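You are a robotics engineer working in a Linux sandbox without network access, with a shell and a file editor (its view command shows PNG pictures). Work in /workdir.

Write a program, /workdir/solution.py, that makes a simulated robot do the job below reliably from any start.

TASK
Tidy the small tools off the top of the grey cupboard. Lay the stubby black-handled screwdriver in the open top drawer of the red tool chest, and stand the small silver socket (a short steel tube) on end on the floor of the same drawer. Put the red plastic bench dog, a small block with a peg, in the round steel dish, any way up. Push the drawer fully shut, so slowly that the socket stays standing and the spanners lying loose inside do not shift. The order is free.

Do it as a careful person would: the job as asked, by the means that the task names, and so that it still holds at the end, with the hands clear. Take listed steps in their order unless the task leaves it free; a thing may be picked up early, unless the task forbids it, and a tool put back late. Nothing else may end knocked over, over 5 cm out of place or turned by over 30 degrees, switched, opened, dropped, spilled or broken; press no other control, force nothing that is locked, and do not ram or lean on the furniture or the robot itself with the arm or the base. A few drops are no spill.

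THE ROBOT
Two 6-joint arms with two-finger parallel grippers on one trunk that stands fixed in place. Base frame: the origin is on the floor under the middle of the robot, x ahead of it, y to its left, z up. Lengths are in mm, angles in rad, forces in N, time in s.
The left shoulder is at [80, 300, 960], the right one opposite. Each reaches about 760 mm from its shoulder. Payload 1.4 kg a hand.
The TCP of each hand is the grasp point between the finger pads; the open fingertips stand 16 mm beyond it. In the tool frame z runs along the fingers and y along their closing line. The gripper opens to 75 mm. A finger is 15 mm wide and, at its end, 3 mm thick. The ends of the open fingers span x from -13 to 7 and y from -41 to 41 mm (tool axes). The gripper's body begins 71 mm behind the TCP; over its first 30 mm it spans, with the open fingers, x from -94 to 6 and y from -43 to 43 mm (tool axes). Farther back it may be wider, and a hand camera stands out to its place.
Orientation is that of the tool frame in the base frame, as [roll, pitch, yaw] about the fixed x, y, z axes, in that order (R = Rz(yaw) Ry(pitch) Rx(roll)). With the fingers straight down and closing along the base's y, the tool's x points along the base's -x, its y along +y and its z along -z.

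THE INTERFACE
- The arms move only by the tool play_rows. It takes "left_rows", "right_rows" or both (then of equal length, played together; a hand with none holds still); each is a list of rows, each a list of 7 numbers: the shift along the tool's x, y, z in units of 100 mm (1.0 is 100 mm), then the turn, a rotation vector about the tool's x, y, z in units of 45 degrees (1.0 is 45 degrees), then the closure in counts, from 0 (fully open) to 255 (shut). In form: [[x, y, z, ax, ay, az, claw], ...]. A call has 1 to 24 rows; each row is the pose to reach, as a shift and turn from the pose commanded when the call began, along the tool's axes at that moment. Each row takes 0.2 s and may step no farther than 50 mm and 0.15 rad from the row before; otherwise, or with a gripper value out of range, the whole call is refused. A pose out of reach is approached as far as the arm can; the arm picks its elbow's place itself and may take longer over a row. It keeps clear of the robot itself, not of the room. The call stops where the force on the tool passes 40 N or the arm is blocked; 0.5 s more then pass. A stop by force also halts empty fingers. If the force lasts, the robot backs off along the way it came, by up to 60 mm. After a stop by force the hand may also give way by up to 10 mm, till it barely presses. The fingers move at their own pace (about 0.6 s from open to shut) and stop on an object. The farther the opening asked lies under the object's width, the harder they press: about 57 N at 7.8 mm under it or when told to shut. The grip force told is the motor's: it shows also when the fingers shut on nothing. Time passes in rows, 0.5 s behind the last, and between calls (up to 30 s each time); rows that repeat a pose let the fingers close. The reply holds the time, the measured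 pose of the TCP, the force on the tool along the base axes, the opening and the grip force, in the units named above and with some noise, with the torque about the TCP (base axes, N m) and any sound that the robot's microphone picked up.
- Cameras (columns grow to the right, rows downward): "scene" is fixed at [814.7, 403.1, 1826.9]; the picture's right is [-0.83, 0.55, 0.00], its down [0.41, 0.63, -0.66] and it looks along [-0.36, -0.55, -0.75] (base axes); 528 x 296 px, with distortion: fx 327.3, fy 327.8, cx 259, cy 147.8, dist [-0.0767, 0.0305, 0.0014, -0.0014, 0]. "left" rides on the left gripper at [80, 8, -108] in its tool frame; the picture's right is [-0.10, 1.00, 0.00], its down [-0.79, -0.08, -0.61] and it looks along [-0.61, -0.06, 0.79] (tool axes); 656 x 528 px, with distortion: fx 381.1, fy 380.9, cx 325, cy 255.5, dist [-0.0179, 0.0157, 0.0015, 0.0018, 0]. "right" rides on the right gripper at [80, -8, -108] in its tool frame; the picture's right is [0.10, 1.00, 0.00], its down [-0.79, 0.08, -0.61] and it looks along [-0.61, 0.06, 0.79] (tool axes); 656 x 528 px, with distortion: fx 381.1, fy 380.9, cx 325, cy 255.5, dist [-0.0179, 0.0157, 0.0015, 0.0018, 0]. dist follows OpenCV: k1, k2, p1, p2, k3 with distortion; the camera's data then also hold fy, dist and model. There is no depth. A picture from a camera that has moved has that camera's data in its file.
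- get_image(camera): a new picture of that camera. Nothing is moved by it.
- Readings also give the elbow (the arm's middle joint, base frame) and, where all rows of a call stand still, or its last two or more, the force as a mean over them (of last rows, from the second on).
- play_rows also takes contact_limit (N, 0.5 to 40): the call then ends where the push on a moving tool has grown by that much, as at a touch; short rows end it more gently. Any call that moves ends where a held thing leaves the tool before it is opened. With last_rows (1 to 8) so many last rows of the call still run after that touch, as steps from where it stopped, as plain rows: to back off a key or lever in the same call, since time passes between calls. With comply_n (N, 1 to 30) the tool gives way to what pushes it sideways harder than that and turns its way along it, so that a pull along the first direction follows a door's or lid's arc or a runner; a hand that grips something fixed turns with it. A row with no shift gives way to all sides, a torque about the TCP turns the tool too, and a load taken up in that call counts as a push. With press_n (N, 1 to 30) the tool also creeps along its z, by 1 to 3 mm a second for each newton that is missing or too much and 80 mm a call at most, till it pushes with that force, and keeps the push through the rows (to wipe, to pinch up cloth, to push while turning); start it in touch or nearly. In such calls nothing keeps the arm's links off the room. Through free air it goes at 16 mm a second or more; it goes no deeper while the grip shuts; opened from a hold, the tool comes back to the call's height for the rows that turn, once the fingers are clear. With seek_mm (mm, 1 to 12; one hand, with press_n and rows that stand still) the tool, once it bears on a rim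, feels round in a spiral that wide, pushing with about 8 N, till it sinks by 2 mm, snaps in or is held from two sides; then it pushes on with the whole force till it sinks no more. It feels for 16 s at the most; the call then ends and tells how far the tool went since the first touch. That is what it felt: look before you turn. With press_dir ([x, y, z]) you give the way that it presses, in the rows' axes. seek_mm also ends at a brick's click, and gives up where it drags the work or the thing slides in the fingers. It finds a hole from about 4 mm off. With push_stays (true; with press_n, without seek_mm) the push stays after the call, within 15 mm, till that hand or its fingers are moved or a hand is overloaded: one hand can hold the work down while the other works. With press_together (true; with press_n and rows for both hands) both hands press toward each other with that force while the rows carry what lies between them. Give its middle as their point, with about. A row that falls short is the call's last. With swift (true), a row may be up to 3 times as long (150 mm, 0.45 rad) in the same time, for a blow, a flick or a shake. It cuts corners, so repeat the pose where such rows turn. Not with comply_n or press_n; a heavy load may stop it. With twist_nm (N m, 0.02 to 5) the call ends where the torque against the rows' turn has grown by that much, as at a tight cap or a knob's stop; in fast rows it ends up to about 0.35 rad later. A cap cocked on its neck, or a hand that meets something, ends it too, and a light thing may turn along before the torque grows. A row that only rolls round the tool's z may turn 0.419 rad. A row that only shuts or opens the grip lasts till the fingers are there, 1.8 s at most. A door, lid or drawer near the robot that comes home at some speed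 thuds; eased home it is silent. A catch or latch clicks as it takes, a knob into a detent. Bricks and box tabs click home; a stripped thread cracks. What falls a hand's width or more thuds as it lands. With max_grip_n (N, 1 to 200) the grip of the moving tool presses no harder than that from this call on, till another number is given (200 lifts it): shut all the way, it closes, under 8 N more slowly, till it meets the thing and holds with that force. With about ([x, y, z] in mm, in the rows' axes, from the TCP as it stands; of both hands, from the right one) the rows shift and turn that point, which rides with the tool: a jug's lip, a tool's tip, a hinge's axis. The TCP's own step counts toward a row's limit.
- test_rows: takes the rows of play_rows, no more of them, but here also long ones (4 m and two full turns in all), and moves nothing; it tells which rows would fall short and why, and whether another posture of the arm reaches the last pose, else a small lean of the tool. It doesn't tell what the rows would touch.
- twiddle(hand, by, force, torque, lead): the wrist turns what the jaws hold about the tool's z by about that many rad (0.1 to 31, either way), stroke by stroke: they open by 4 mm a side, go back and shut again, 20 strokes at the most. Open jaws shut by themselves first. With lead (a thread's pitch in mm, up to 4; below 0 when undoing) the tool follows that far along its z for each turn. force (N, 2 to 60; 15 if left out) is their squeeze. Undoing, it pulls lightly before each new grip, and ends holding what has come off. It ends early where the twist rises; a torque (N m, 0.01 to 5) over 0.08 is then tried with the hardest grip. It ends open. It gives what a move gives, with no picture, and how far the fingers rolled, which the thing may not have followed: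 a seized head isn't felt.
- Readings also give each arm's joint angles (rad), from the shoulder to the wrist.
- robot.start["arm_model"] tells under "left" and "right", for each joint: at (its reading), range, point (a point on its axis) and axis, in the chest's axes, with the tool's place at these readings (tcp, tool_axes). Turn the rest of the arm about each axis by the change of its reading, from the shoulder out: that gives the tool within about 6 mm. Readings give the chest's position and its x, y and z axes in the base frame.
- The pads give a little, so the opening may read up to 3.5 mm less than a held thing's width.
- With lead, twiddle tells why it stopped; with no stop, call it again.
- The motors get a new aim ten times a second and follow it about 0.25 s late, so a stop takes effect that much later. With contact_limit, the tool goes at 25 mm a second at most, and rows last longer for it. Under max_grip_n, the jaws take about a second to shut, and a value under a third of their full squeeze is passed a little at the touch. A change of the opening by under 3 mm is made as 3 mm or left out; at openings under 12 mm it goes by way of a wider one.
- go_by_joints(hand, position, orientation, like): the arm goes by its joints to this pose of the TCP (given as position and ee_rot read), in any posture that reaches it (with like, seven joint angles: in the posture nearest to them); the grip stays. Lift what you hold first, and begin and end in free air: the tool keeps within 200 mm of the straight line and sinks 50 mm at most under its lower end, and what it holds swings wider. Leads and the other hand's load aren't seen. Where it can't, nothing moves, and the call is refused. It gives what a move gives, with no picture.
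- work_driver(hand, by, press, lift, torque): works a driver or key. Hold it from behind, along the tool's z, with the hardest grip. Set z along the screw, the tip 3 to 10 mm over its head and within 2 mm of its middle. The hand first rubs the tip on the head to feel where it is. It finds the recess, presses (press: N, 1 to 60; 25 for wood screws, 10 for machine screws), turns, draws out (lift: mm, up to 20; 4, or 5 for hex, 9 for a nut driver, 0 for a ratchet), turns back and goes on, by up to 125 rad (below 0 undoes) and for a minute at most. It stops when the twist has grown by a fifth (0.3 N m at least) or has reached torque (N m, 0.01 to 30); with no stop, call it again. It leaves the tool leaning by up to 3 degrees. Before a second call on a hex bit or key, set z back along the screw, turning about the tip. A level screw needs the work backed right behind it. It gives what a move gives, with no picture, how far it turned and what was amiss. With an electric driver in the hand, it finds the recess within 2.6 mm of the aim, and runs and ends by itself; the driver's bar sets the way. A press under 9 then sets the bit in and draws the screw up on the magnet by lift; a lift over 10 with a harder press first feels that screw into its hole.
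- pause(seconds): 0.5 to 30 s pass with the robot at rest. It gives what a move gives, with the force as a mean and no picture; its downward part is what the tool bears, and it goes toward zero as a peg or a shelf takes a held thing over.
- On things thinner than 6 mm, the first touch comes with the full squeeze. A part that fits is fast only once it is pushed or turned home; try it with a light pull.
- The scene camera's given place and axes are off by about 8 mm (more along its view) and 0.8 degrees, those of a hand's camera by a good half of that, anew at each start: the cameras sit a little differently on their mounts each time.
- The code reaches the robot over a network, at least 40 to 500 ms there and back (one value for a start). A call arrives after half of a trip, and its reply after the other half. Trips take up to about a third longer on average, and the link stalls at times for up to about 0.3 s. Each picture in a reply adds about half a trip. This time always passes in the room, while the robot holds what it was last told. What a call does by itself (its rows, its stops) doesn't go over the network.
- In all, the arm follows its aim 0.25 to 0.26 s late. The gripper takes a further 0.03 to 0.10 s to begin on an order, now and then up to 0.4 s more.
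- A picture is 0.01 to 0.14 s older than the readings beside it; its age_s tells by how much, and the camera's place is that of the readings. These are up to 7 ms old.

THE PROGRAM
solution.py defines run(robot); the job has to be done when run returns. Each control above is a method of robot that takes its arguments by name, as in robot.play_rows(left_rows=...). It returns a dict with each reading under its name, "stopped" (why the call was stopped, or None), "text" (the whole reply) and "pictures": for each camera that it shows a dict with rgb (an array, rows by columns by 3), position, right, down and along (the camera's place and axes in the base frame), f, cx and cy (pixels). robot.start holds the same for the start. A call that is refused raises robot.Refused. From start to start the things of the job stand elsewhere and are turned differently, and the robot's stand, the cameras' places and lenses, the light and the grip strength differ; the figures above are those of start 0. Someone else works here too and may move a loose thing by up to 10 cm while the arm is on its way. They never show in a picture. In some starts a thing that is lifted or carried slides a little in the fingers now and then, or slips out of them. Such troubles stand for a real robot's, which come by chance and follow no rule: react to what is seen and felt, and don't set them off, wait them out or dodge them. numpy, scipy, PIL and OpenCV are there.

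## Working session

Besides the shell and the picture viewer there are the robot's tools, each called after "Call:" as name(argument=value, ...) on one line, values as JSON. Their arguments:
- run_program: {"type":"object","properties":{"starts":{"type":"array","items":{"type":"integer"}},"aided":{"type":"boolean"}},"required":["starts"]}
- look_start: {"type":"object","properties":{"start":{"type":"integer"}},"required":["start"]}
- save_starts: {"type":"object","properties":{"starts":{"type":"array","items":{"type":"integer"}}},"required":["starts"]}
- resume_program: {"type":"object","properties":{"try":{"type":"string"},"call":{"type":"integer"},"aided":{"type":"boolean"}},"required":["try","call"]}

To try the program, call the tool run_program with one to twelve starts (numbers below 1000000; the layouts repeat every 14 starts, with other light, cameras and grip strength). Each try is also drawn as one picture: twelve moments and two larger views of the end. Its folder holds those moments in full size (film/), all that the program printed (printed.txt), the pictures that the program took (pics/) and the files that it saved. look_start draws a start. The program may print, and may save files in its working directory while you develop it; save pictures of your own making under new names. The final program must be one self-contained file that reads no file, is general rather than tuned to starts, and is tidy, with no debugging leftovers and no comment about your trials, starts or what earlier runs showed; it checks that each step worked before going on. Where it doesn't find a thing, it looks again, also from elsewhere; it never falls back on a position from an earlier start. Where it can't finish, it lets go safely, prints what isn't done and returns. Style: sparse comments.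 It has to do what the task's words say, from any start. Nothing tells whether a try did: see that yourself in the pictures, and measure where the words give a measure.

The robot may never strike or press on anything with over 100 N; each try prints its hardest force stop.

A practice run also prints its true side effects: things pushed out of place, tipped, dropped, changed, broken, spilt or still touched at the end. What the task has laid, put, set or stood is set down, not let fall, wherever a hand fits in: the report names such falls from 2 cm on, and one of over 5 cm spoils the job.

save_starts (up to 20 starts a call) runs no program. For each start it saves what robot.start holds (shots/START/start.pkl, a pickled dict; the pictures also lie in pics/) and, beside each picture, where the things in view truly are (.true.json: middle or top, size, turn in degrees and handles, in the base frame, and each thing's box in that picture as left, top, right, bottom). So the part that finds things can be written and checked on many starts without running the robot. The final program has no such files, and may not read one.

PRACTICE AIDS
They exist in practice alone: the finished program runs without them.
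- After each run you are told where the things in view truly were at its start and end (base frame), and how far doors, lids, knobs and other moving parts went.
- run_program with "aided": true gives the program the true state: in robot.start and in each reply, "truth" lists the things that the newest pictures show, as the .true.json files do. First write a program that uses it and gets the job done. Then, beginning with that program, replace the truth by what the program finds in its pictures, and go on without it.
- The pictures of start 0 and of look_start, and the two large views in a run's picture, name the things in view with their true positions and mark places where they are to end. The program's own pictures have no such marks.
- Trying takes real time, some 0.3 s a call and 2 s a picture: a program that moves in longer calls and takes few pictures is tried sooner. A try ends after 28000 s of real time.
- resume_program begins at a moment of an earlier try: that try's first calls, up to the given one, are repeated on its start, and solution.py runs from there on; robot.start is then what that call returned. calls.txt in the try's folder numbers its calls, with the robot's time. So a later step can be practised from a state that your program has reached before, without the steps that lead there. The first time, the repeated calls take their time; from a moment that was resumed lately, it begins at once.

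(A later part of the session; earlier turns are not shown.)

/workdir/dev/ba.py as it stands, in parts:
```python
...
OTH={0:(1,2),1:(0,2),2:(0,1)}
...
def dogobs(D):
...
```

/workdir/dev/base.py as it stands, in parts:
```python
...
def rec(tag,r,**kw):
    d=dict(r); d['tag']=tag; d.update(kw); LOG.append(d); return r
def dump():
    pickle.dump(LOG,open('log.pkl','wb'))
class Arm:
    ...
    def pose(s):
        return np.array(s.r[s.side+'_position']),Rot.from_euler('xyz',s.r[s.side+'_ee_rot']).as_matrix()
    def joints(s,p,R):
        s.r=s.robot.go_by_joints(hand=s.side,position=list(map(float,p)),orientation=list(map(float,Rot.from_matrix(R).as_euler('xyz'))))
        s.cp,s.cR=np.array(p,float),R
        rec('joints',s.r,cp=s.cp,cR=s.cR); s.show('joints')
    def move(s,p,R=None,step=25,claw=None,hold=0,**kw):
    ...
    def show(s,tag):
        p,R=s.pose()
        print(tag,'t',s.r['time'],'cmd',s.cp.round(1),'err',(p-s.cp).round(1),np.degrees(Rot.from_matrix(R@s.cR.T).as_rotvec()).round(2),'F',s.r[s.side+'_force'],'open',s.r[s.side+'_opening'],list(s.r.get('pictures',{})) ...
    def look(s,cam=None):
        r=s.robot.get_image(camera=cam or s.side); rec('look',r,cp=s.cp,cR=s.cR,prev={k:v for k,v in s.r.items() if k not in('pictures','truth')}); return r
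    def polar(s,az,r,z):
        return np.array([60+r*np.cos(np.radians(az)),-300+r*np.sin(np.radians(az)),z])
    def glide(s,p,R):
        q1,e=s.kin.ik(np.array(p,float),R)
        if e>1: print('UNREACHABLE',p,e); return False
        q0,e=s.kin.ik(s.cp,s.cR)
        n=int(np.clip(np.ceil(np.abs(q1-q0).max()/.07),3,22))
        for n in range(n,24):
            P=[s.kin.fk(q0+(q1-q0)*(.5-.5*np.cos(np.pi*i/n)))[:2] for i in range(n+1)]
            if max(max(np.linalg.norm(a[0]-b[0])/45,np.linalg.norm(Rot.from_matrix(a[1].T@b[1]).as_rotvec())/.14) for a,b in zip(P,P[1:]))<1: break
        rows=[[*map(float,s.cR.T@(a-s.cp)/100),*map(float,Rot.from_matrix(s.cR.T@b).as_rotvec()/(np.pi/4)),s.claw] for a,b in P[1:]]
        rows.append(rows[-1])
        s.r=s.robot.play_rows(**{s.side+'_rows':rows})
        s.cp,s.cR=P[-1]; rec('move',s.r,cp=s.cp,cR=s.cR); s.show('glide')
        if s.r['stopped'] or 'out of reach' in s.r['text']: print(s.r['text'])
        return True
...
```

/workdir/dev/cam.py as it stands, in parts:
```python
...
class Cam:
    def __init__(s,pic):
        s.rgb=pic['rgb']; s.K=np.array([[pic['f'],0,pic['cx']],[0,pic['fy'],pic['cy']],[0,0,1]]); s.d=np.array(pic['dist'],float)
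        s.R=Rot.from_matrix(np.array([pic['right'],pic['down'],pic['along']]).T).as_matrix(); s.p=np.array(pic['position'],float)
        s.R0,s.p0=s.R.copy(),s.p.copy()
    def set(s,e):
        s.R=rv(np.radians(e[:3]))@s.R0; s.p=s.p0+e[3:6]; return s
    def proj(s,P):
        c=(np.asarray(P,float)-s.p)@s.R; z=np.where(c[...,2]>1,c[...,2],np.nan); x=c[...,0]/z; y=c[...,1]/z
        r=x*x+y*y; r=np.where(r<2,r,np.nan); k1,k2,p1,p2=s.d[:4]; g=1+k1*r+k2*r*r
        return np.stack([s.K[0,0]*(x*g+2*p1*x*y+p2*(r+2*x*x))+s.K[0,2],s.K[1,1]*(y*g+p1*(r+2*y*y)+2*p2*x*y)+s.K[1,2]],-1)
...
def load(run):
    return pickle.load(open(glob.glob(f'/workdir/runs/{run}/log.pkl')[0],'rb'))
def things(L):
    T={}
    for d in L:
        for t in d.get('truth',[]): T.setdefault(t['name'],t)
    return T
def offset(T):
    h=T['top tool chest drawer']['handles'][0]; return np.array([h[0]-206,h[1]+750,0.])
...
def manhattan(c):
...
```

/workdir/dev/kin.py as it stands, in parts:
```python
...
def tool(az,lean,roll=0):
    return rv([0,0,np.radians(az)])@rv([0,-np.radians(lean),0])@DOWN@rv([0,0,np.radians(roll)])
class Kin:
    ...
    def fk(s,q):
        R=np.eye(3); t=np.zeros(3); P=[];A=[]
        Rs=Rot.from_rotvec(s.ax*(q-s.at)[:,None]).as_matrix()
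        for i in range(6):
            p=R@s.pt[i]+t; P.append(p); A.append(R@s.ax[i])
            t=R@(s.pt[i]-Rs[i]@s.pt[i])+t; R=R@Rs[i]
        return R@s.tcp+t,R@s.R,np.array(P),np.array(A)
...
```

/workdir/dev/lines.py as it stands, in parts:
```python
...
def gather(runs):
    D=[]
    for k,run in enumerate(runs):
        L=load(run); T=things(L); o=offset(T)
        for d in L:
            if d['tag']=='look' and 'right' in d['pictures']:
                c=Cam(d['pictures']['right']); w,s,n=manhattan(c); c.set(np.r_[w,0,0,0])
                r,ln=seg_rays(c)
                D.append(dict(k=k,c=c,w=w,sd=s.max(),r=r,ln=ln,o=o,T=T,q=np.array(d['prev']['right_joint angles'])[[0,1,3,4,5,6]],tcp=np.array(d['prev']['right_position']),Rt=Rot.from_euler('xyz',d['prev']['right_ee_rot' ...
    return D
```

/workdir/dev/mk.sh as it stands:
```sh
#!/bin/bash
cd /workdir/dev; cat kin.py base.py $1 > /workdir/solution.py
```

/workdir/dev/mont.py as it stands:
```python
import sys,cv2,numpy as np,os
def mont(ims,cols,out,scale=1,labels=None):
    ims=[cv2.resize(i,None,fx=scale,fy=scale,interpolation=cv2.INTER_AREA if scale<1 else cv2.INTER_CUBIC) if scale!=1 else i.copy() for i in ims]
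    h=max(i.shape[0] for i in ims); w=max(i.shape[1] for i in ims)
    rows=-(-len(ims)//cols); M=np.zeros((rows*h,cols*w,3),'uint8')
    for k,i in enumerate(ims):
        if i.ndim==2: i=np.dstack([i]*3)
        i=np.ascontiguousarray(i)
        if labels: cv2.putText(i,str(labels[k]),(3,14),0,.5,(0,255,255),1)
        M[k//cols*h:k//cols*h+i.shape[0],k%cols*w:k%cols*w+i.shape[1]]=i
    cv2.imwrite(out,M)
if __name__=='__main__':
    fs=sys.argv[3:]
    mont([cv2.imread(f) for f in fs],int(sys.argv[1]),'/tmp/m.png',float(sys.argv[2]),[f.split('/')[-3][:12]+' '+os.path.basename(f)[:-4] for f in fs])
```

View /tmp/m.png

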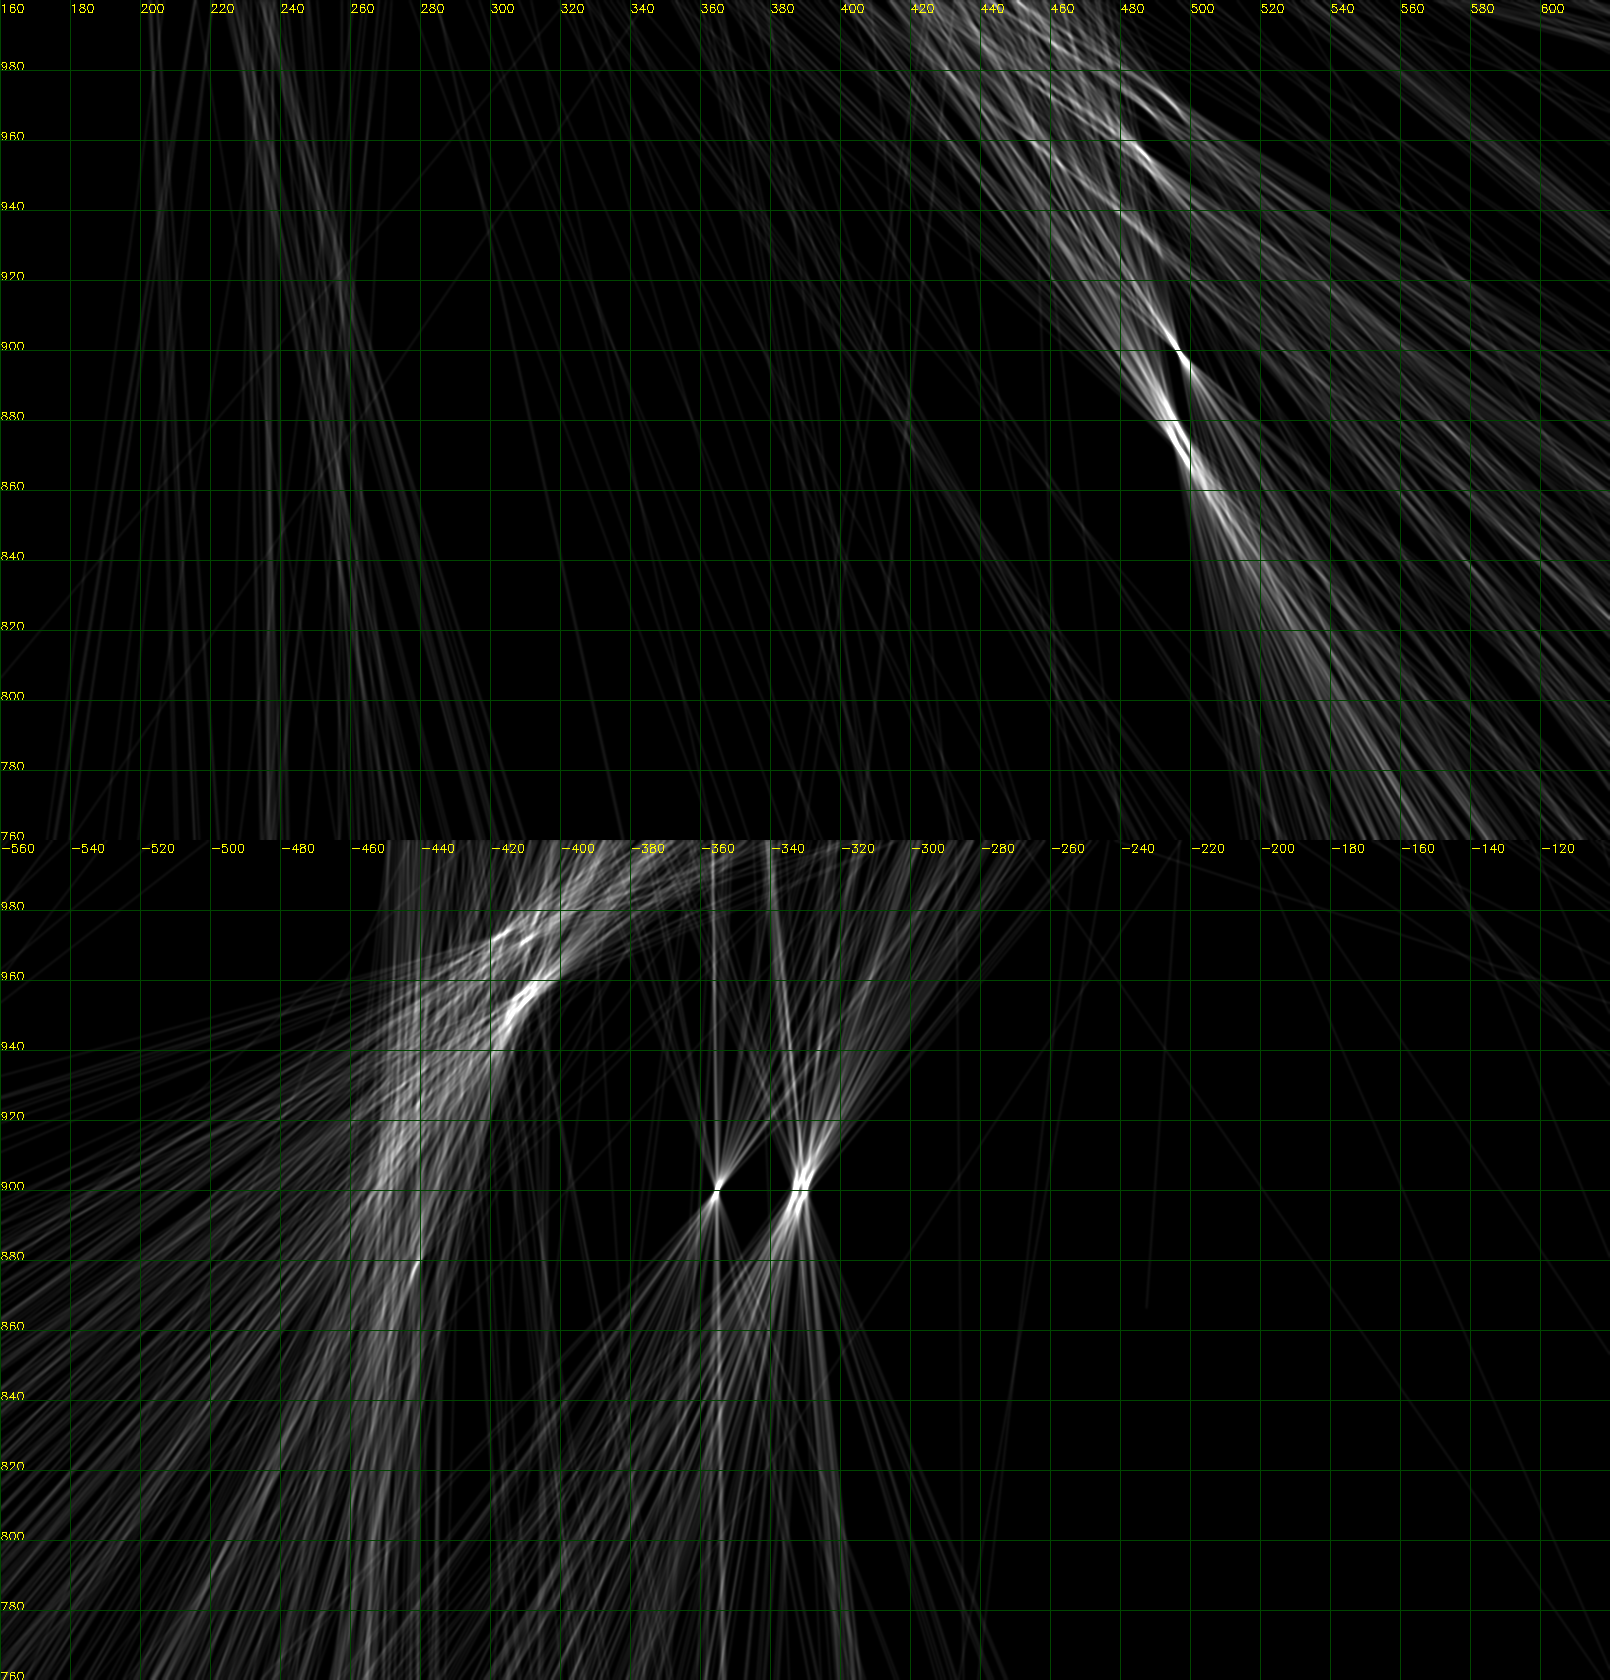

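```bash
cd /workdir/dev; python3 - <<'E'
s=open('base.py').read()
s=s.replace("        print(tag,'t'","        say(tag,'t'").replace("LOG=[]","LOG=[]\ndef say(*a): print(*a,file=open('say.txt','a'))")
s=s.replace("-300+r*np.sin","(300 if s.side=='left' else -300)+r*np.sin")
open('base.py','w').write(s)
E
cat > e3.py <<'E'
def run(robot):
    rec('start',robot.start)
    a=Arm(robot,'right'); b=Arm(robot,'left')
    for h in (a,b):
        p,R=h.pose(); h.move([p[0],p[1],1005],tool(0,8))
    b.joints(b.polar(-20,300,1080),tool(-20,40))
    b.glide(b.polar(-42,300,1100),tool(-42,55))
    a.joints(a.polar(10,380,1030),tool(10,20))
    for r,z,lean,roll,claw in ((400,1020,20,0,0),(400,1020,20,0,255),(400,1020,20,-90,0),(400,1020,20,90,0),(430,1000,20,0,255),(450,1060,60,0,190)):
        a.claw=claw
        a.glide(a.polar(47,r,z),tool(47,lean,roll)); a.move(a.cp,hold=3); b.r=a.r; b.look(); a.look()
    dump()
E
./mk.sh e3.py
```

```text
(no output)
```

Call:
run_program(starts=[13])

```text
start 13: the program crashed; ended at 22 s after 18 calls; force stops 0; side effects: none; picture: runs/004_start13/film.png
truly, at the start (base frame, mm): thirteen millimetre socket middle [607.0, -189.0, 914.0], turned 161.0 degrees; top tool chest drawer inside top [509.0, -700.0, 852.0], turned -90.0 degrees; stubby screwdriver middle [699.0, -218.0, 916.0], turned -153.0 degrees; bench dog middle [663.0, -76.0, 920.0], turned -144.0 degrees; steel parts dish middle [661.0, 65.0, 921.0], turned -95.0 degrees; top tool chest drawer middle [419.0, -700.0, 872.0], slid to 250.0 (shut 0.0, open 375.0); ten millimetre spanner middle [484.0, -448.0, 855.0], turned -3.0 degrees; measuring jug middle [688.0, 268.0, 972.0], turned -120.0 degrees; twelve millimetre spanner middle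 [459.0, -650.0, 856.0], turned -179.0 degrees; shop towel middle [727.0, -551.0, 961.0], its own corners [[864.0, -396.0, 961.0], [583.0, -413.0, 961.0], [595.0, -697.0, 962.0], [876.0, -680.0, 961.0]], 100% lying open; fourteen millimetre spanner middle [459.0, -735.0, 856.0], turned -180.0 degrees; left cupboard door middle [557.0, 245.0, 470.0], turned to 0.0 degrees (shut 0.0, open 105.0)
truly, at the end (base frame, mm): thirteen millimetre socket middle [607.0, -189.0, 914.0], turned 161.0 degrees; top tool chest drawer inside top [509.0, -700.0, 852.0], turned -90.0 degrees; stubby screwdriver middle [699.0, -218.0, 916.0], turned -153.0 degrees; bench dog middle [663.0, -76.0, 920.0], turned -144.0 degrees; steel parts dish middle [661.0, 65.0, 921.0], turned -95.0 degrees; top tool chest drawer middle [419.0, -700.0, 872.0], slid to 250.0 (shut 0.0, open 375.0); ten millimetre spanner middle [484.0, -448.0, 855.0], turned -3.0 degrees; measuring jug middle [688.0, 268.0, 972.0], turned -120.0 degrees
truly, parts that move: top tool chest drawer slides from 0 (shut) to 375 (open) mm: 250 at the start, 250 to 250 on the way, 250 at the end; left cupboard door turns from 0 (shut) to 105 (open) degrees: 0 at the start, 0 to 0 on the way, 0 at the end
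Traceback (most recent call last):
  File "solution.py", line 103, in run
    a.glide(a.polar(47,r,z),tool(47,lean,roll)); a.move(a.cp,hold=3); b.r=a.r; b.look(); a.look()
    ~~~~~~~^^^^^^^^^^^^^^^^^^^^^^^^^^^^^^^^^^^^
  File "solution.py", line 81, in glide
    s.r=s.robot.play_rows(**{s.side+'_rows':rows})
        ~~~~~~~~~~~~~~~~~^^^^^^^^^^^^^^^^^^^^^^^^^
Refused: row 7 steps farther than a row can; nothing moved
```

```bash
cd /workdir/dev; python3 - <<'E'
s=open('base.py').read()
s=s.replace("for n in range(n,24):","for n in range(n,99):")
old=s[s.index("        rows=[[*map(float,s.cR.T@(a-s.cp)/100)"):s.index("        if s.r['stopped'] or 'out of")]
new='''        P=P[1:]+P[-1:]
        while P:
            rows=[[*map(float,s.cR.T@(a-s.cp)/100),*map(float,Rot.from_matrix(s.cR.T@b).as_rotvec()/(np.pi/4)),s.claw] for a,b in P[:20]]
            s.r=s.robot.play_rows(**{s.side+'_rows':rows})
            s.cp,s.cR=P[:20][-1]; P=P[20:]; rec('move',s.r,cp=s.cp,cR=s.cR); s.show('glide')
'''
open('base.py','w').write(s.replace(old,new))
E
./mk.sh e3.py
```

```text
(no output)
```

Call:
run_program(starts=[13], aided=true)

```text
start 13: the program ran to its end; ended at 44 s after 32 calls; force stops 0; side effects: none; picture: runs/005_start13/film.png
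truly, at the start (base frame, mm): thirteen millimetre socket middle [607.0, -189.0, 914.0], turned 161.0 degrees; top tool chest drawer inside top [509.0, -700.0, 852.0], turned -90.0 degrees; stubby screwdriver middle [699.0, -218.0, 916.0], turned -153.0 degrees; bench dog middle [663.0, -76.0, 920.0], turned -144.0 degrees; steel parts dish middle [661.0, 65.0, 921.0], turned -95.0 degrees; top tool chest drawer middle [419.0, -700.0, 872.0], slid to 250.0 (shut 0.0, open 375.0); ten millimetre spanner middle [484.0, -448.0, 855.0], turned -3.0 degrees; measuring jug middle [688.0, 268.0, 972.0], turned -120.0 degrees; twelve millimetre spanner middle [459.0, -650.0, 856.0], turned -179.0 degrees; shop towel middle [727.0, -551.0, 961.0], its own corners [[864.0, -396.0, 961.0], [583.0, -413.0, 961.0], [595.0, -697.0, 962.0], [876.0, -680.0, 961.0]], 100% lying open; fourteen millimetre spanner middle [459.0, -735.0, 856.0], turned -180.0 degrees; left cupboard door middle [557.0, 245.0, 470.0], turned to 0.0 degrees (shut 0.0, open 105.0)
truly, at the end (base frame, mm): thirteen millimetre socket middle [607.0, -189.0, 914.0], turned 161.0 degrees; top tool chest drawer inside top [509.0, -700.0, 852.0], turned -90.0 degrees; stubby screwdriver middle [699.0, -218.0, 916.0], turned -153.0 degrees; bench dog middle [663.0, -76.0, 920.0], turned -144.0 degrees; steel parts dish middle [661.0, 65.0, 921.0], turned -95.0 degrees; top tool chest drawer middle [419.0, -700.0, 872.0], slid to 250.0 (shut 0.0, open 375.0); ten millimetre spanner middle [484.0, -448.0, 855.0], turned -3.0 degrees; measuring jug middle [688.0, 268.0, 972.0], turned -120.0 degrees
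truly, parts that move: top tool chest drawer slides from 0 (shut) to 375 (open) mm: 250 at the start, 250 to 250 on the way, 250 at the end; left cupboard door turns from 0 (shut) to 105 (open) degrees: 0 at the start, 0 to 0 on the way, 0 at the end
```

```bash
cd /workdir; python3 dev/mont.py 3 1 $(ls runs/005_start13/pics/*left.png | tail -n +2)
```

```text
(no output)
```

View /tmp/m.png

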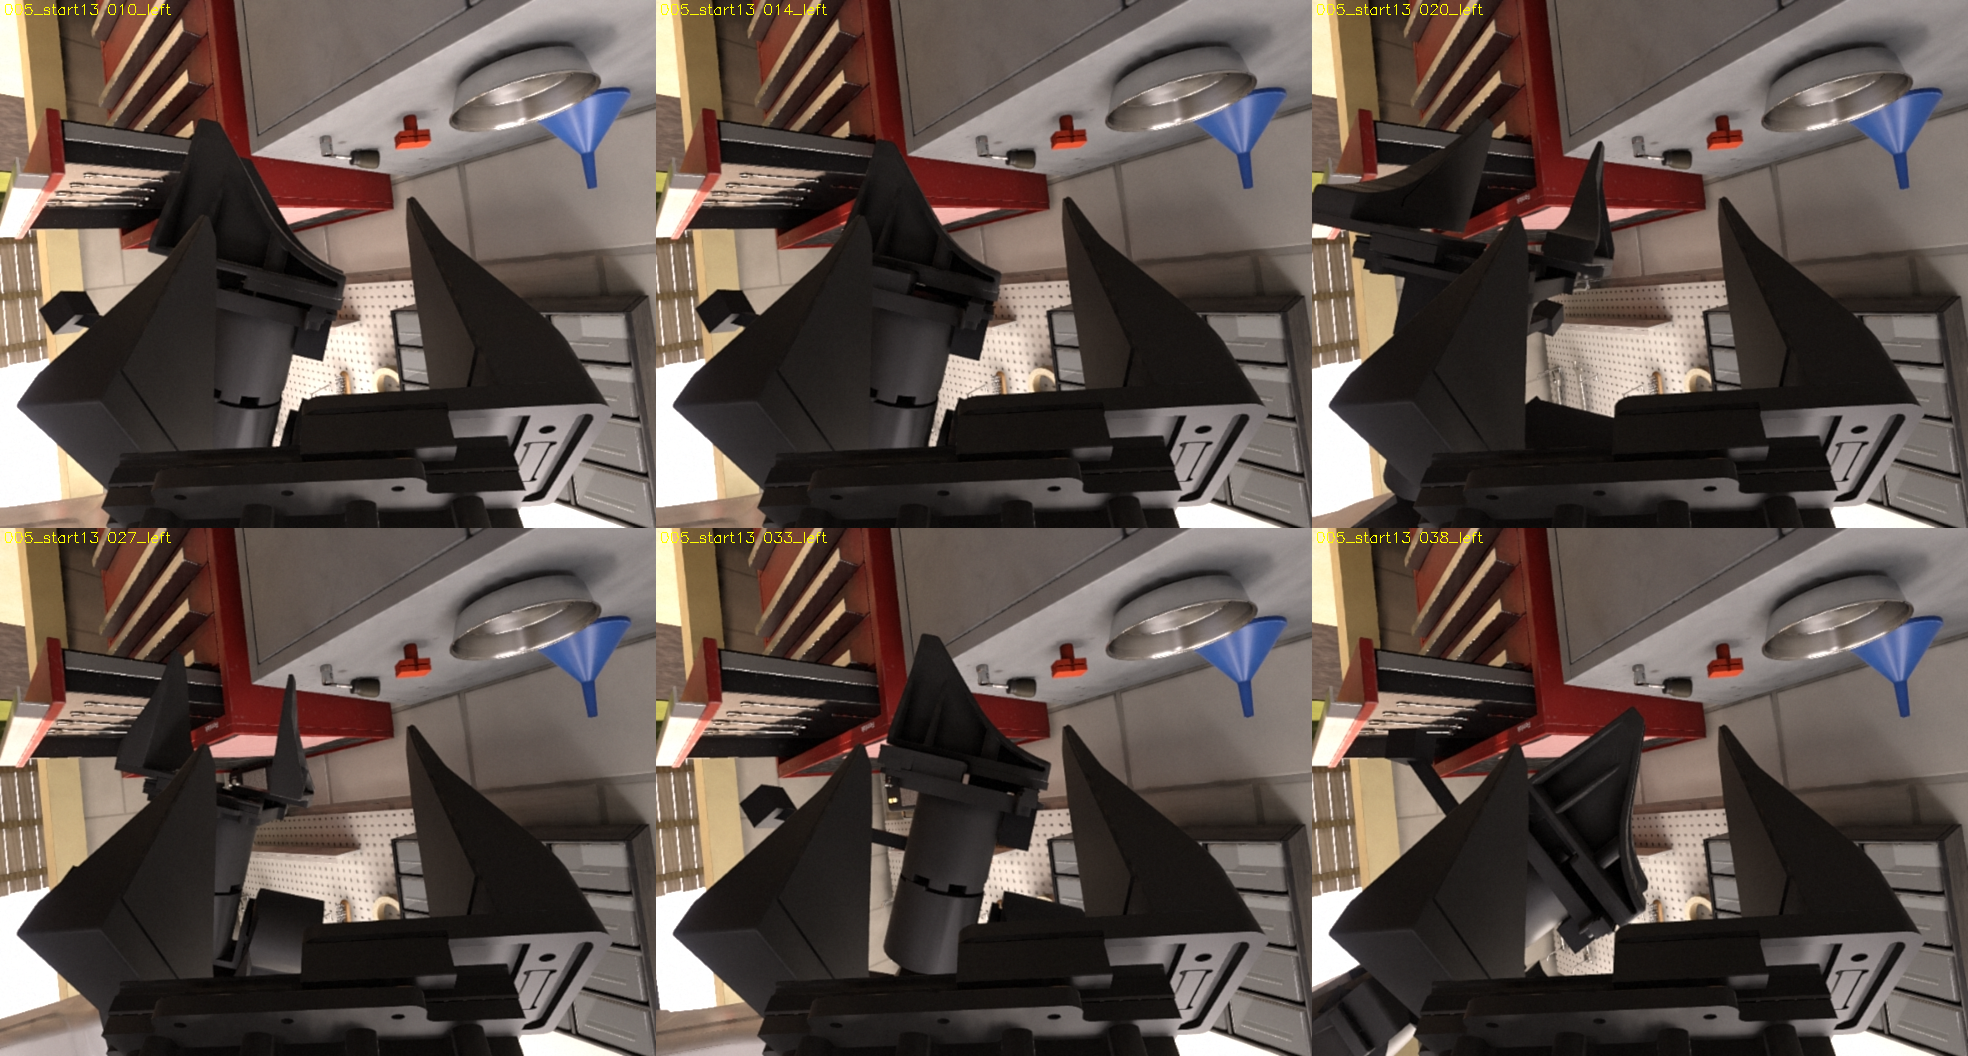

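```bash
cd /workdir/dev; cat > /tmp/t.py <<'E'
import sys; sys.path.insert(0,'/workdir/dev')
from cam import *
L=load('005_start13'); P=[d for d in L if d['tag']=='look' and 'left' in d['pictures']]
ims=[]
for d in (P[4],):
    c=Cam(d['pictures']['left']); c.set(np.r_[manhattan(c)[0],0,0,0]); p=np.array(d['prev']['right_position']); R=Rot.from_euler('xyz',d['prev']['right_ee_rot']).as_matrix()
    S=4.; X,Z=np.meshgrid(np.arange(-120,130,1/S),np.arange(-170,40,1/S))
    uv=c.proj(np.stack([X,X*0+3,Z],-1)@R.T+p).astype('f4')
    im=cv2.remap(c.rgb[...,::-1],uv[...,0],uv[...,1],cv2.INTER_CUBIC); im=np.uint8((im/255)**.55*255)
    for x in range(-120,130,20): cv2.putText(im,str(x),(int((x+120)*S),12),0,.4,(0,255,255)); cv2.line(im,(int((x+120)*S),0),(int((x+120)*S),2000),(0,150,0))
    for z in range(-160,40,20): cv2.putText(im,str(z),(0,int((z+170)*S)),0,.4,(0,255,255)); cv2.line(im,(0,int((z+170)*S)),(2000,int((z+170)*S)),(0,150,0))
    ims.append(im)
mont(ims,1,'/tmp/m.png')
E
python3 /tmp/t.py
```

```text
(no output)
```

View /tmp/m.png

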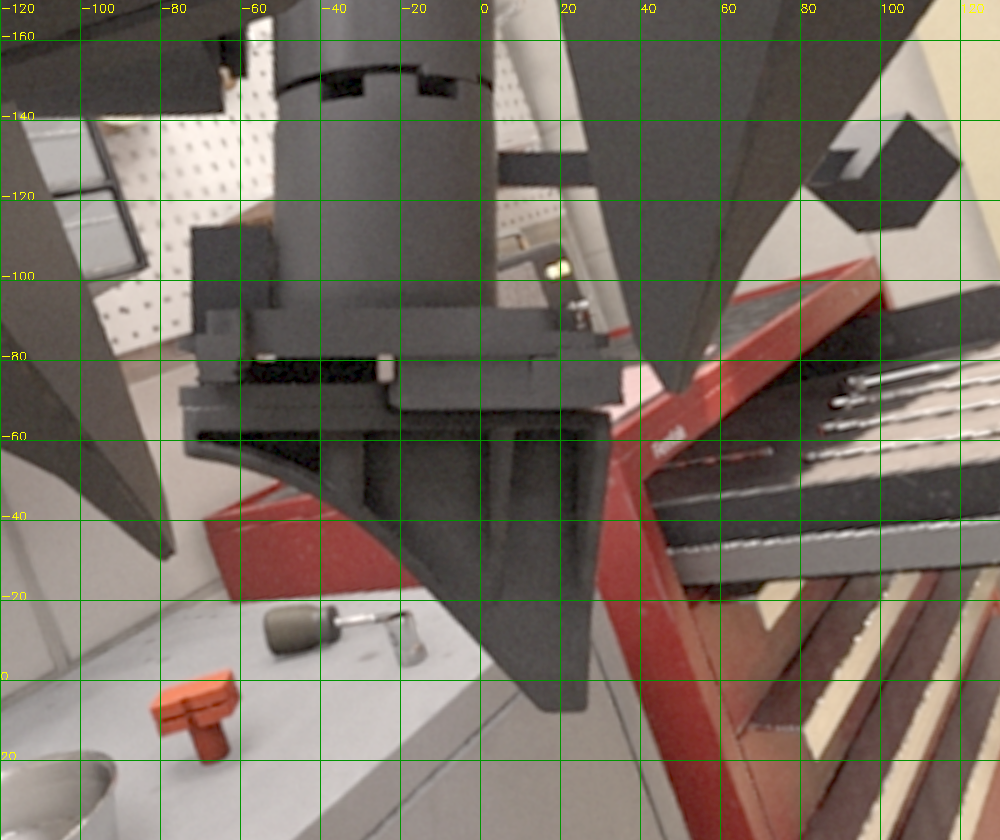

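```bash
cd /workdir/dev; cat > ba2.py <<'E'
from ba import *
def segs2(c):
    f=cv2.undistort(c.rgb,c.K,c.d).astype('f4'); out=[]
    lum=np.sqrt(f.mean(2)/255)*255; red=np.sqrt(np.clip(f[...,0]-np.maximum(f[...,1],f[...,2])*1.15,0,255)+9)*16
    for ch,im in enumerate((lum,red)):
        L=cv2.createLineSegmentDetector(cv2.LSD_REFINE_STD,.8,.6 if ch==0 else .9,1.0 if ch==0 else 2.0).detect(np.uint8(im.clip(0,255)))[0]
        if L is None: continue
        S=L.reshape(-1,2,2).astype(float)+.125; ln=np.linalg.norm(S[:,0]-S[:,1],axis=1); mid=np.int32(S.mean(1))
        ok=(ln>18)&~HM[mid[:,1].clip(0,527),mid[:,0].clip(0,655)]&(mid.min(1)>5)&(mid[:,0]<650)
        r=np.concatenate([S[ok],np.ones((ok.sum(),2,1))],2)@np.linalg.inv(c.K).T
        out.append((r/np.linalg.norm(r,axis=2,keepdims=True),ln[ok],np.full(ok.sum(),ch),S[ok]))
    return [np.concatenate(v) for v in zip(*out)]
def gather2(runs):
    D=[]
    for k,run in enumerate(runs):
        L=load(run); T=things(L); o=offset(T); kin=Kin(L[0],'right')
        for d in L:
            if d['tag']=='look' and 'right' in d['pictures']:
                c=Cam(d['pictures']['right']); w,s,n=manhattan(c); c.set(np.r_[w,0,0,0])
                r,ln,ch,S=segs2(c); q=np.array(d['prev']['right_joint angles'])[[0,1,3,4,5,6]]
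                p,R,P,A=kin.fk(q)
                B=np.zeros((6,12)); B[:3,:6]=A.T; B[3:,:6]=np.cross(A,c.p0-P).T*np.pi/180; B[:3,6:9]=R; B[3:,9:]=R
                D.append(dict(k=k,c=c,w=w,sd=s.max(),r=r,ln=ln,ch=ch,S=S,o=o,T=T,q=q,B=B,Rt=R,tcp=p,cp=d['cp'],eps=np.zeros(6),kin=kin,run=run,F=d['prev']['right_force']))
    X=np.zeros((len(runs),12))
    for k in range(len(runs)):
        ds=[d for d in D if d['k']==k and d['sd']<.25]
        B=np.concatenate([d['B'][:3] for d in ds]); y=np.concatenate([d['w'] for d in ds]); W=np.ones(len(y))
        for it in range(5):
            X[k]=np.linalg.solve(B.T@(B*W[:,None])/.09+np.diag(1/PRI**2),B.T@(W*y)/.09); W=1/(1+((B@X[k]-y)/.4)**2)
    return D,X
PRI=np.array([.5,.5,.5,2,2,2,.4,.4,.4,3,3,3])
def ba2(D,X,M,V,tols,eps=(.1,.1,.1,.3,.3,.3),verbose=True,PRI=PRI):
    names=list(V); n=len(D); K=len(X); eps=np.array(eps)
    for tol in tols:
        N=6*n+12*K+len(names); H=np.zeros((N,N)); g=np.zeros(N); stat={m:[] for m in M}
        for i,d in enumerate(D):
            e=d['B']@X[d['k']]+d['B'][:,:6]@d['eps']; d['e']=e
            c=d['c'].set(e); r=d['r']@c.R.T; p=c.p-d['o']; best=np.full(len(r),1e9); info=[None]*len(r)
            ns=np.cross(r[:,0],r[:,1]); ns/=np.linalg.norm(ns,axis=1)[:,None]
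            for m,(ax,u,v,lo,hi,ch,side) in M.items():
                P=np.zeros(3); a,b=OTH[ax]; P[a]=V.get(u,u); P[b]=V.get(v,v); E=np.eye(3)[ax]
                w=P-p; w[ax]=0; dist=np.linalg.norm(w); nn=np.cross(w,E)/dist
                res=r@nn*381; along=r@w/dist; s=p[ax]+r[...,ax]*dist/np.where(along>0,along,np.nan)
                ok=(d['ch']==ch)&(s.min(1)>lo-10)&(s.max(1)<hi+10)&(np.abs(res).max(1)<tol)&(np.abs(res[:,0]-res[:,1])<.6+.02*d['ln'])
                if side is not None: ok&=ns@np.array(side)<0
                for j in np.nonzero(ok&(np.abs(res).max(1)<best))[0]: best[j]=np.abs(res[j]).max(); info[j]=(m,nn,res[j],along[j]/dist,(u,a),(v,b))
            d['info']=info; h=np.zeros((6+len(names),)*2); gg=np.zeros(6+len(names)); d['n']=0
            for j,inf in enumerate(info):
                if inf is None:
                    if d['ch'][j]==0 and d['ln'][j]>25:
                        k=np.abs(ns[j]).argmin(); sig=2.4/d['ln'][j]**1.5+.002; er=ns[j,k]; J=np.cross(ns[j],np.eye(3)[k])*np.pi/180
                        W=.5/sig**2/(1+er*er/(sig**2+(tol/1000)**2)/2)**2; h[:3,:3]+=W*np.outer(J,J); gg[:3]+=W*J*er
                    continue
                m,nn,res,inv,ua,vb=inf; stat[m].append(res.mean()); d['n']+=d['ln'][j]
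                for e in (0,1):
                    J=np.zeros(6+len(names)); J[:3]=np.cross(r[j,e],nn)*381*np.pi/180; J[3:6]=nn*inv[e]*381
                    for nm,a in (ua,vb):
                        if nm in V: J[6+names.index(nm)]=-nn[a]*inv[e]*381
                    W=min(d['ln'][j],120)/60/.36/(1+(res[e]/tol*2)**2)
                    h+=W*np.outer(J,J); gg+=W*J*res[e]
            for P,uv in d.get('pts',[]):
                r0=c.proj(P)-uv; J=np.array([(c.set(d['e']+.01*v).proj(P)-uv-r0)/.01 for v in np.eye(6)]).T; c.set(d['e'])
                W=1/(1+r0@r0/4); h[:6,:6]+=W*J.T@J; gg[:6]+=W*J.T@r0; d['dogres']=r0
            idx=list(range(6*i,6*i+6))+list(range(6*n+12*d['k'],6*n+12*d['k']+12))+list(range(6*n+12*K,N))
            T=np.zeros((6+len(names),len(idx))); T[:6,:6]=d['B'][:,:6]; T[:6,6:18]=d['B']; T[6:,18:]=np.eye(len(names))
            H[np.ix_(idx,idx)]+=T.T@h@T; g[idx]+=T.T@gg
        pr=np.r_[np.tile(1/eps**2,n),np.tile(1/PRI**2,K)]; cur=np.r_[np.concatenate([d['eps'] for d in D]),X.ravel()]
        H+=np.diag(np.r_[pr,[.02]*len(names)]); g[:len(pr)]+=pr*cur
        x=-np.linalg.solve(H,g)
        for i,d in enumerate(D): d['eps']=d['eps']+x[6*i:6*i+6]
        X+=x[6*n:6*n+12*K].reshape(K,12)
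        for j,nm in enumerate(names): V[nm]+=x[6*n+12*K+j]
    for d in D: d['e']=d['B']@X[d['k']]+d['B'][:,:6]@d['eps']; d['c'].set(d['e'])
    if verbose:
        print({k:round(float(v),1) for k,v in V.items()}); print({m:(len(v),round(float(np.mean(v)),1),round(float(np.std(v)),1)) for m,v in stat.items() if v})
        print('eps sd',np.std([d['eps'] for d in D],0),'dog',np.sqrt(np.mean([d['dogres']**2 for d in D if 'dogres' in d],0)))
E
cat > /tmp/t.py <<'E'
import sys; sys.path.insert(0,'/workdir/dev')
from ba2 import *
D,X=gather2(('003_start3','003_start12','003_start0','003_start6'))
dogobs(D)
V=dict(cx=497.,cy=-355.,sy=-332.,bx=955.,dz=873.,gy=20.,g2=-332.)
M=dict(front=(1,'cx',900,-350,390,0,None),right=(0,'cy',900,498,950,0,None),seam=(0,'sy',900,498,950,0,None),back=(1,'bx',900,-350,390,0,None),door=(1,'cx','dz',-330,370,0,None),corner=(2,'cx','cy',50,900,0,None),gap=(2,'cx','gy',50,880,0,None),gap2=(2,'cx','g2',50,900,0,None))
ba2(D,X,M,V,tols=(14,12,10,9,7,6,4,3,3,2,2,2))
print(X)
for d in D[40:60]: print(d['q'].round(1),d['eps'],int(d['n']))
pickle.dump((D,X,M,V),open('/tmp/D2.pkl','wb'))
E
python3 /tmp/t.py
```

```text
{'cx': 495.3, 'cy': -354.1, 'sy': -331.1, 'bx': 960.0, 'dz': 873.3, 'gy': 14.6, 'g2': -329.8}
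{'front': (103, -0.1, 0.7), 'right': (73, -0.0, 0.3), 'seam': (103, -0.0, 1.1), 'back': (177, -0.1, 0.6), 'door': (92, -0.0, 0.7), 'corner': (53, 0.1, 0.5), 'gap': (64, 0.0, 1.1), 'gap2': (44, -0.1, 1.1)}
eps sd [0.07 0.11 0.06 0.32 0.24 0.18] dog [2.3  4.23]
[[ 0.19 -0.73  0.64 -1.88  0.73 -0.26 -0.09 -0.41  0.01  0.75 -0.73  1.61]
 [-0.45 -0.45 -0.16  1.61 -0.6  -3.09  0.31 -0.2  -0.26  5.41  3.11  0.36]
 [ 0.67 -0.2   0.07  1.51  2.04 -0.67  0.15  0.48 -0.1  -1.67  1.95  1.14]
 [-0.18 -0.09 -0.18 -1.12  0.31  0.67  0.48 -0.78  0.02  5.84 -0.3  -2.1 ]]
[-0.3  0.   1.5  1.3  1.6 -0. ] [ 0.11 -0.05 -0.02 -0.02 -0.61  0.08] 594
[-0.8  0.1  1.5  1.4  1.6 -0. ] [ 0.13 -0.1   0.03  0.48 -0.06 -0.35] 521
[-0.8  0.1  1.4  1.4  1.6 -0. ] [ 0.09 -0.07  0.03  0.46 -0.38 -0.14] 663
[-0.4  0.1  1.5  1.4  1.6  0.3] [ 0.03 -0.02 -0.03 -0.18 -0.37  0.15] 935
[-0.   0.2  1.2  1.4  1.6  0. ] [ 0.    0.05 -0.   -0.14 -0.08  0.17] 1721
[0.  0.2 1.  1.4 1.6 0. ] [0.04 0.02 0.02 0.1  0.04 0.17] 1369
[0.3 0.2 1.  1.4 1.6 0. ] [-0.07  0.03  0.    0.07  0.36  0.12] 1696
[0.6 0.2 1.  1.4 1.6 0. ] [-0.14  0.1   0.04 -0.    0.45  0.1 ] 831
[0.3 0.4 1.  1.3 1.5 0.8] [ 0.02  0.04  0.04  0.07  0.15 -0.16] 1788
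[ 0.4  0.4  1.1  1.3  1.6 -0.8] [-0.07  0.12 -0.   -0.42 -0.08  0.  ] 845
[ 0.2  0.7  0.8  1.4  1.6 -0. ] [ 0.04 -0.05  0.01  0.28  0.04 -0.07] 1775
[0.1 0.4 1.  1.5 1.6 0. ] [ 0.1   0.11  0.06 -0.33 -0.02 -0.  ] 1134
[ 0.1  0.6  0.9  1.5  1.6 -0. ] [ 0.05  0.02 -0.01 -0.18 -0.11 -0.1 ] 1305
[ 0.1  0.7  0.8  1.4  1.6 -0. ] [ 0.    0.12  0.03 -0.13 -0.07 -0.19] 1254
[0.1 0.7 0.7 1.2 1.6 0. ] [-0.02  0.07  0.05  0.24  0.34  0.06] 924
[0.1 0.8 0.7 1.1 1.6 0. ] [-0.04 -0.1  -0.07 -0.24 -0.1  -0.11] 674
[0.1 0.9 0.6 1.  1.6 0. ] [-0.   -0.07 -0.05 -0.14 -0.09 -0.1 ] 707
[0.2 0.5 1.  1.5 1.6 0. ] [-0.08 -0.08 -0.05 -0.02  0.12  0.12] 1500
[ 0.2  0.6  0.9  1.4  1.6 -0. ] [-0.09 -0.08 -0.05  0.01  0.22  0.12] 1691
[ 0.2  0.8  0.8  1.4  1.6 -0. ] [-0.1  -0.06 -0.03  0.13  0.29  0.14] 1772
```

```bash
cd /workdir/dev; python3 - <<'E'
s=open('ba2.py').read()
s=s.replace("B=np.zeros((6,12)); B[:3,:6]=A.T; B[3:,:6]=np.cross(A,c.p0-P).T*np.pi/180; B[:3,6:9]=R; B[3:,9:]=R",
 "B=np.zeros((7,NP)); B[:3,:6]=A.T; B[3:6,:6]=np.cross(A,c.p0-P).T*np.pi/180; B[:3,6:9]=R; B[3:6,9:12]=c.R0; B[6,12]=1; B[:3,13:15]=np.eye(3)[:,:2]; B[3:6,13:15]=np.cross(np.eye(3)[:2],c.p0-P[0]).T*np.pi/180; B[3:6,15:18]=np.eye(3)")
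s=s.replace("PRI=np.array([.5,.5,.5,2,2,2,.4,.4,.4,3,3,3])","PRI=np.array([1,1,1,2,2,2,.4,.4,.4,3,3,6,2,.5,.5,3,3,3]); NP=18")
s=s.replace("X=np.zeros((len(runs),12))","X=np.zeros((len(runs),NP))").replace("12*K","NP*K").replace("12*d['k']+12","NP*d['k']+NP").replace("12*d['k']","NP*d['k']").replace("reshape(K,12)","reshape(K,NP)")
s=s.replace("r=d['r']@c.R.T; p","rc=d['r']*[1,1,1+e[6]/100]; rc/=np.linalg.norm(rc,axis=2,keepdims=True); r=rc@c.R.T; dr=(rc*[0,0,.01])@c.R.T; p")
s=s.replace("(6+len(names),)","(7+len(names),)").replace("np.zeros(6+len(names))","np.zeros(7+len(names))").replace("J[6+names","J[7+names").replace("J[3:6]=nn*inv[e]*381","J[3:6]=nn*inv[e]*381; J[6]=dr[j,e]@nn*381")
s=s.replace("T=np.zeros((6+len(names),len(idx))); T[:6,:6]=d['B'][:,:6]; T[:6,6:18]=d['B']; T[6:,18:]=np.eye(len(names))","T=np.zeros((7+len(names),len(idx))); T[:7,:6]=d['B'][:,:6]; T[:7,6:6+NP]=d['B']; T[7:,6+NP:]=np.eye(len(names))")
s=s.replace("J=np.cross(ns[j],np.eye(3)[k])*np.pi/180","n2=np.cross(r[j,0]+dr[j,0],r[j,1]+dr[j,1]); J=np.r_[np.cross(ns[j],np.eye(3)[k])*np.pi/180,0,0,0,n2[k]/np.linalg.norm(n2)-er]").replace("h[:3,:3]+=W*np.outer(J,J); gg[:3]+=W*J*er","h[:7,:7]+=W*np.outer(J,J); gg[:7]+=W*J*er")
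s=s.replace("for v in np.eye(6)]).T; c.set(d['e'])","for v in np.eye(7)]).T; c.set(d['e'])").replace("h[:6,:6]+=W*J.T@J; gg[:6]+=W*J.T@r0","h[:7,:7]+=W*J.T@J; gg[:7]+=W*J.T@r0")
open('ba2.py','w').write(s)
s=open('cam.py').read()
s=s.replace("s.R0,s.p0=s.R.copy(),s.p.copy()","s.R0,s.p0,s.K0=s.R.copy(),s.p.copy(),s.K.copy()").replace("s.p=s.p0+e[3:6]; return s","s.p=s.p0+e[3:6]\n        if len(e)>6: s.K=s.K0.copy(); s.K[[0,1],[0,1]]*=1+e[6]/100\n        return s")
open('cam.py','w').write(s)
E
python3 /tmp/t.py
```

```text
{'cx': 497.3, 'cy': -351.7, 'sy': -329.0, 'bx': 955.6, 'dz': 873.6, 'gy': 14.4, 'g2': -327.5}
{'front': (90, 0.0, 0.4), 'right': (74, -0.0, 0.3), 'seam': (106, 0.1, 1.1), 'back': (188, -0.0, 0.6), 'door': (99, -0.0, 0.6), 'corner': (53, 0.1, 0.4), 'gap': (58, 0.1, 1.1), 'gap2': (44, -0.2, 1.1)}
eps sd [0.06 0.11 0.05 0.26 0.19 0.19] dog [2.92 3.77]
[[-0.72 -0.74  1.64 -2.6   0.06 -0.84  0.25 -0.34 -0.22  4.55  2.81  6.03 -0.61  0.06 -0.44 -1.47  1.57 -5.3 ]
 [-0.66  0.71  0.36  0.92 -0.6  -3.25  0.29 -0.52 -0.29  4.14 -3.37 -9.03  0.22  0.01 -0.88  4.47  3.86 -1.33]
 [ 0.41 -0.5   0.89  1.54  1.82 -0.83  0.18  0.12 -0.08  1.33 -0.42  0.22  0.47 -0.15 -0.22  6.93  3.88 -1.44]
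 [-0.52  0.13 -0.6  -0.91  0.42  0.32  0.31 -0.68 -0.01  0.41 -1.05 -5.02 -0.36  0.09 -0.06  3.57  3.99 -6.51]]
[-0.3  0.   1.5  1.3  1.6 -0. ] [ 0.07 -0.05 -0.04 -0.19 -0.59  0.03] 613
[-0.8  0.1  1.5  1.4  1.6 -0. ] [ 0.05 -0.01  0.03  0.29  0.02 -0.31] 542
[-0.8  0.1  1.4  1.4  1.6 -0. ] [ 0.05 -0.    0.02  0.28 -0.26 -0.18] 663
[-0.4  0.1  1.5  1.4  1.6  0.3] [-0.07  0.02 -0.05 -0.4  -0.37  0.07] 935
[-0.   0.2  1.2  1.4  1.6  0. ] [-0.03 -0.07 -0.05 -0.1  -0.11  0.09] 1572
[0.  0.2 1.  1.4 1.6 0. ] [0.02 0.08 0.04 0.03 0.08 0.16] 1369
[0.3 0.2 1.  1.4 1.6 0. ] [-0.08  0.09  0.05 -0.01  0.41  0.13] 1586
[0.6 0.2 1.  1.4 1.6 0. ] [-0.13  0.1   0.03 -0.08  0.29  0.1 ] 812
[0.3 0.4 1.  1.3 1.5 0.8] [ 0.02 -0.    0.02  0.05  0.06 -0.12] 1720
[ 0.4  0.4  1.1  1.3  1.6 -0.8] [ 0.03 -0.06 -0.03 -0.15  0.    0.07] 845
[ 0.2  0.7  0.8  1.4  1.6 -0. ] [ 0.07 -0.1  -0.    0.44 -0.02 -0.05] 1775
[0.1 0.4 1.  1.5 1.6 0. ] [ 0.09  0.09  0.02 -0.26 -0.03 -0.09] 1159
[ 0.1  0.6  0.9  1.5  1.6 -0. ] [ 0.09  0.02 -0.01 -0.09 -0.1  -0.14] 1305
[ 0.1  0.7  0.8  1.4  1.6 -0. ] [ 0.04  0.12  0.05 -0.03 -0.1  -0.22] 1254
[0.1 0.7 0.7 1.2 1.6 0. ] [-0.02  0.08  0.07  0.31  0.31  0.12] 924
[0.1 0.8 0.7 1.1 1.6 0. ] [-0.03 -0.09 -0.06 -0.2  -0.12 -0.03] 674
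[0.1 0.9 0.6 1.  1.6 0. ] [-0.   -0.06 -0.04 -0.12 -0.11 -0.01] 707
[0.2 0.5 1.  1.5 1.6 0. ] [-0.08 -0.06 -0.03 -0.01  0.13  0.08] 1500
[ 0.2  0.6  0.9  1.4  1.6 -0. ] [-0.07 -0.08 -0.03  0.07  0.19  0.08] 1691
[ 0.2  0.8  0.8  1.4  1.6 -0. ] [-0.02 -0.02  0.01  0.21  0.35  0.19] 1623
```

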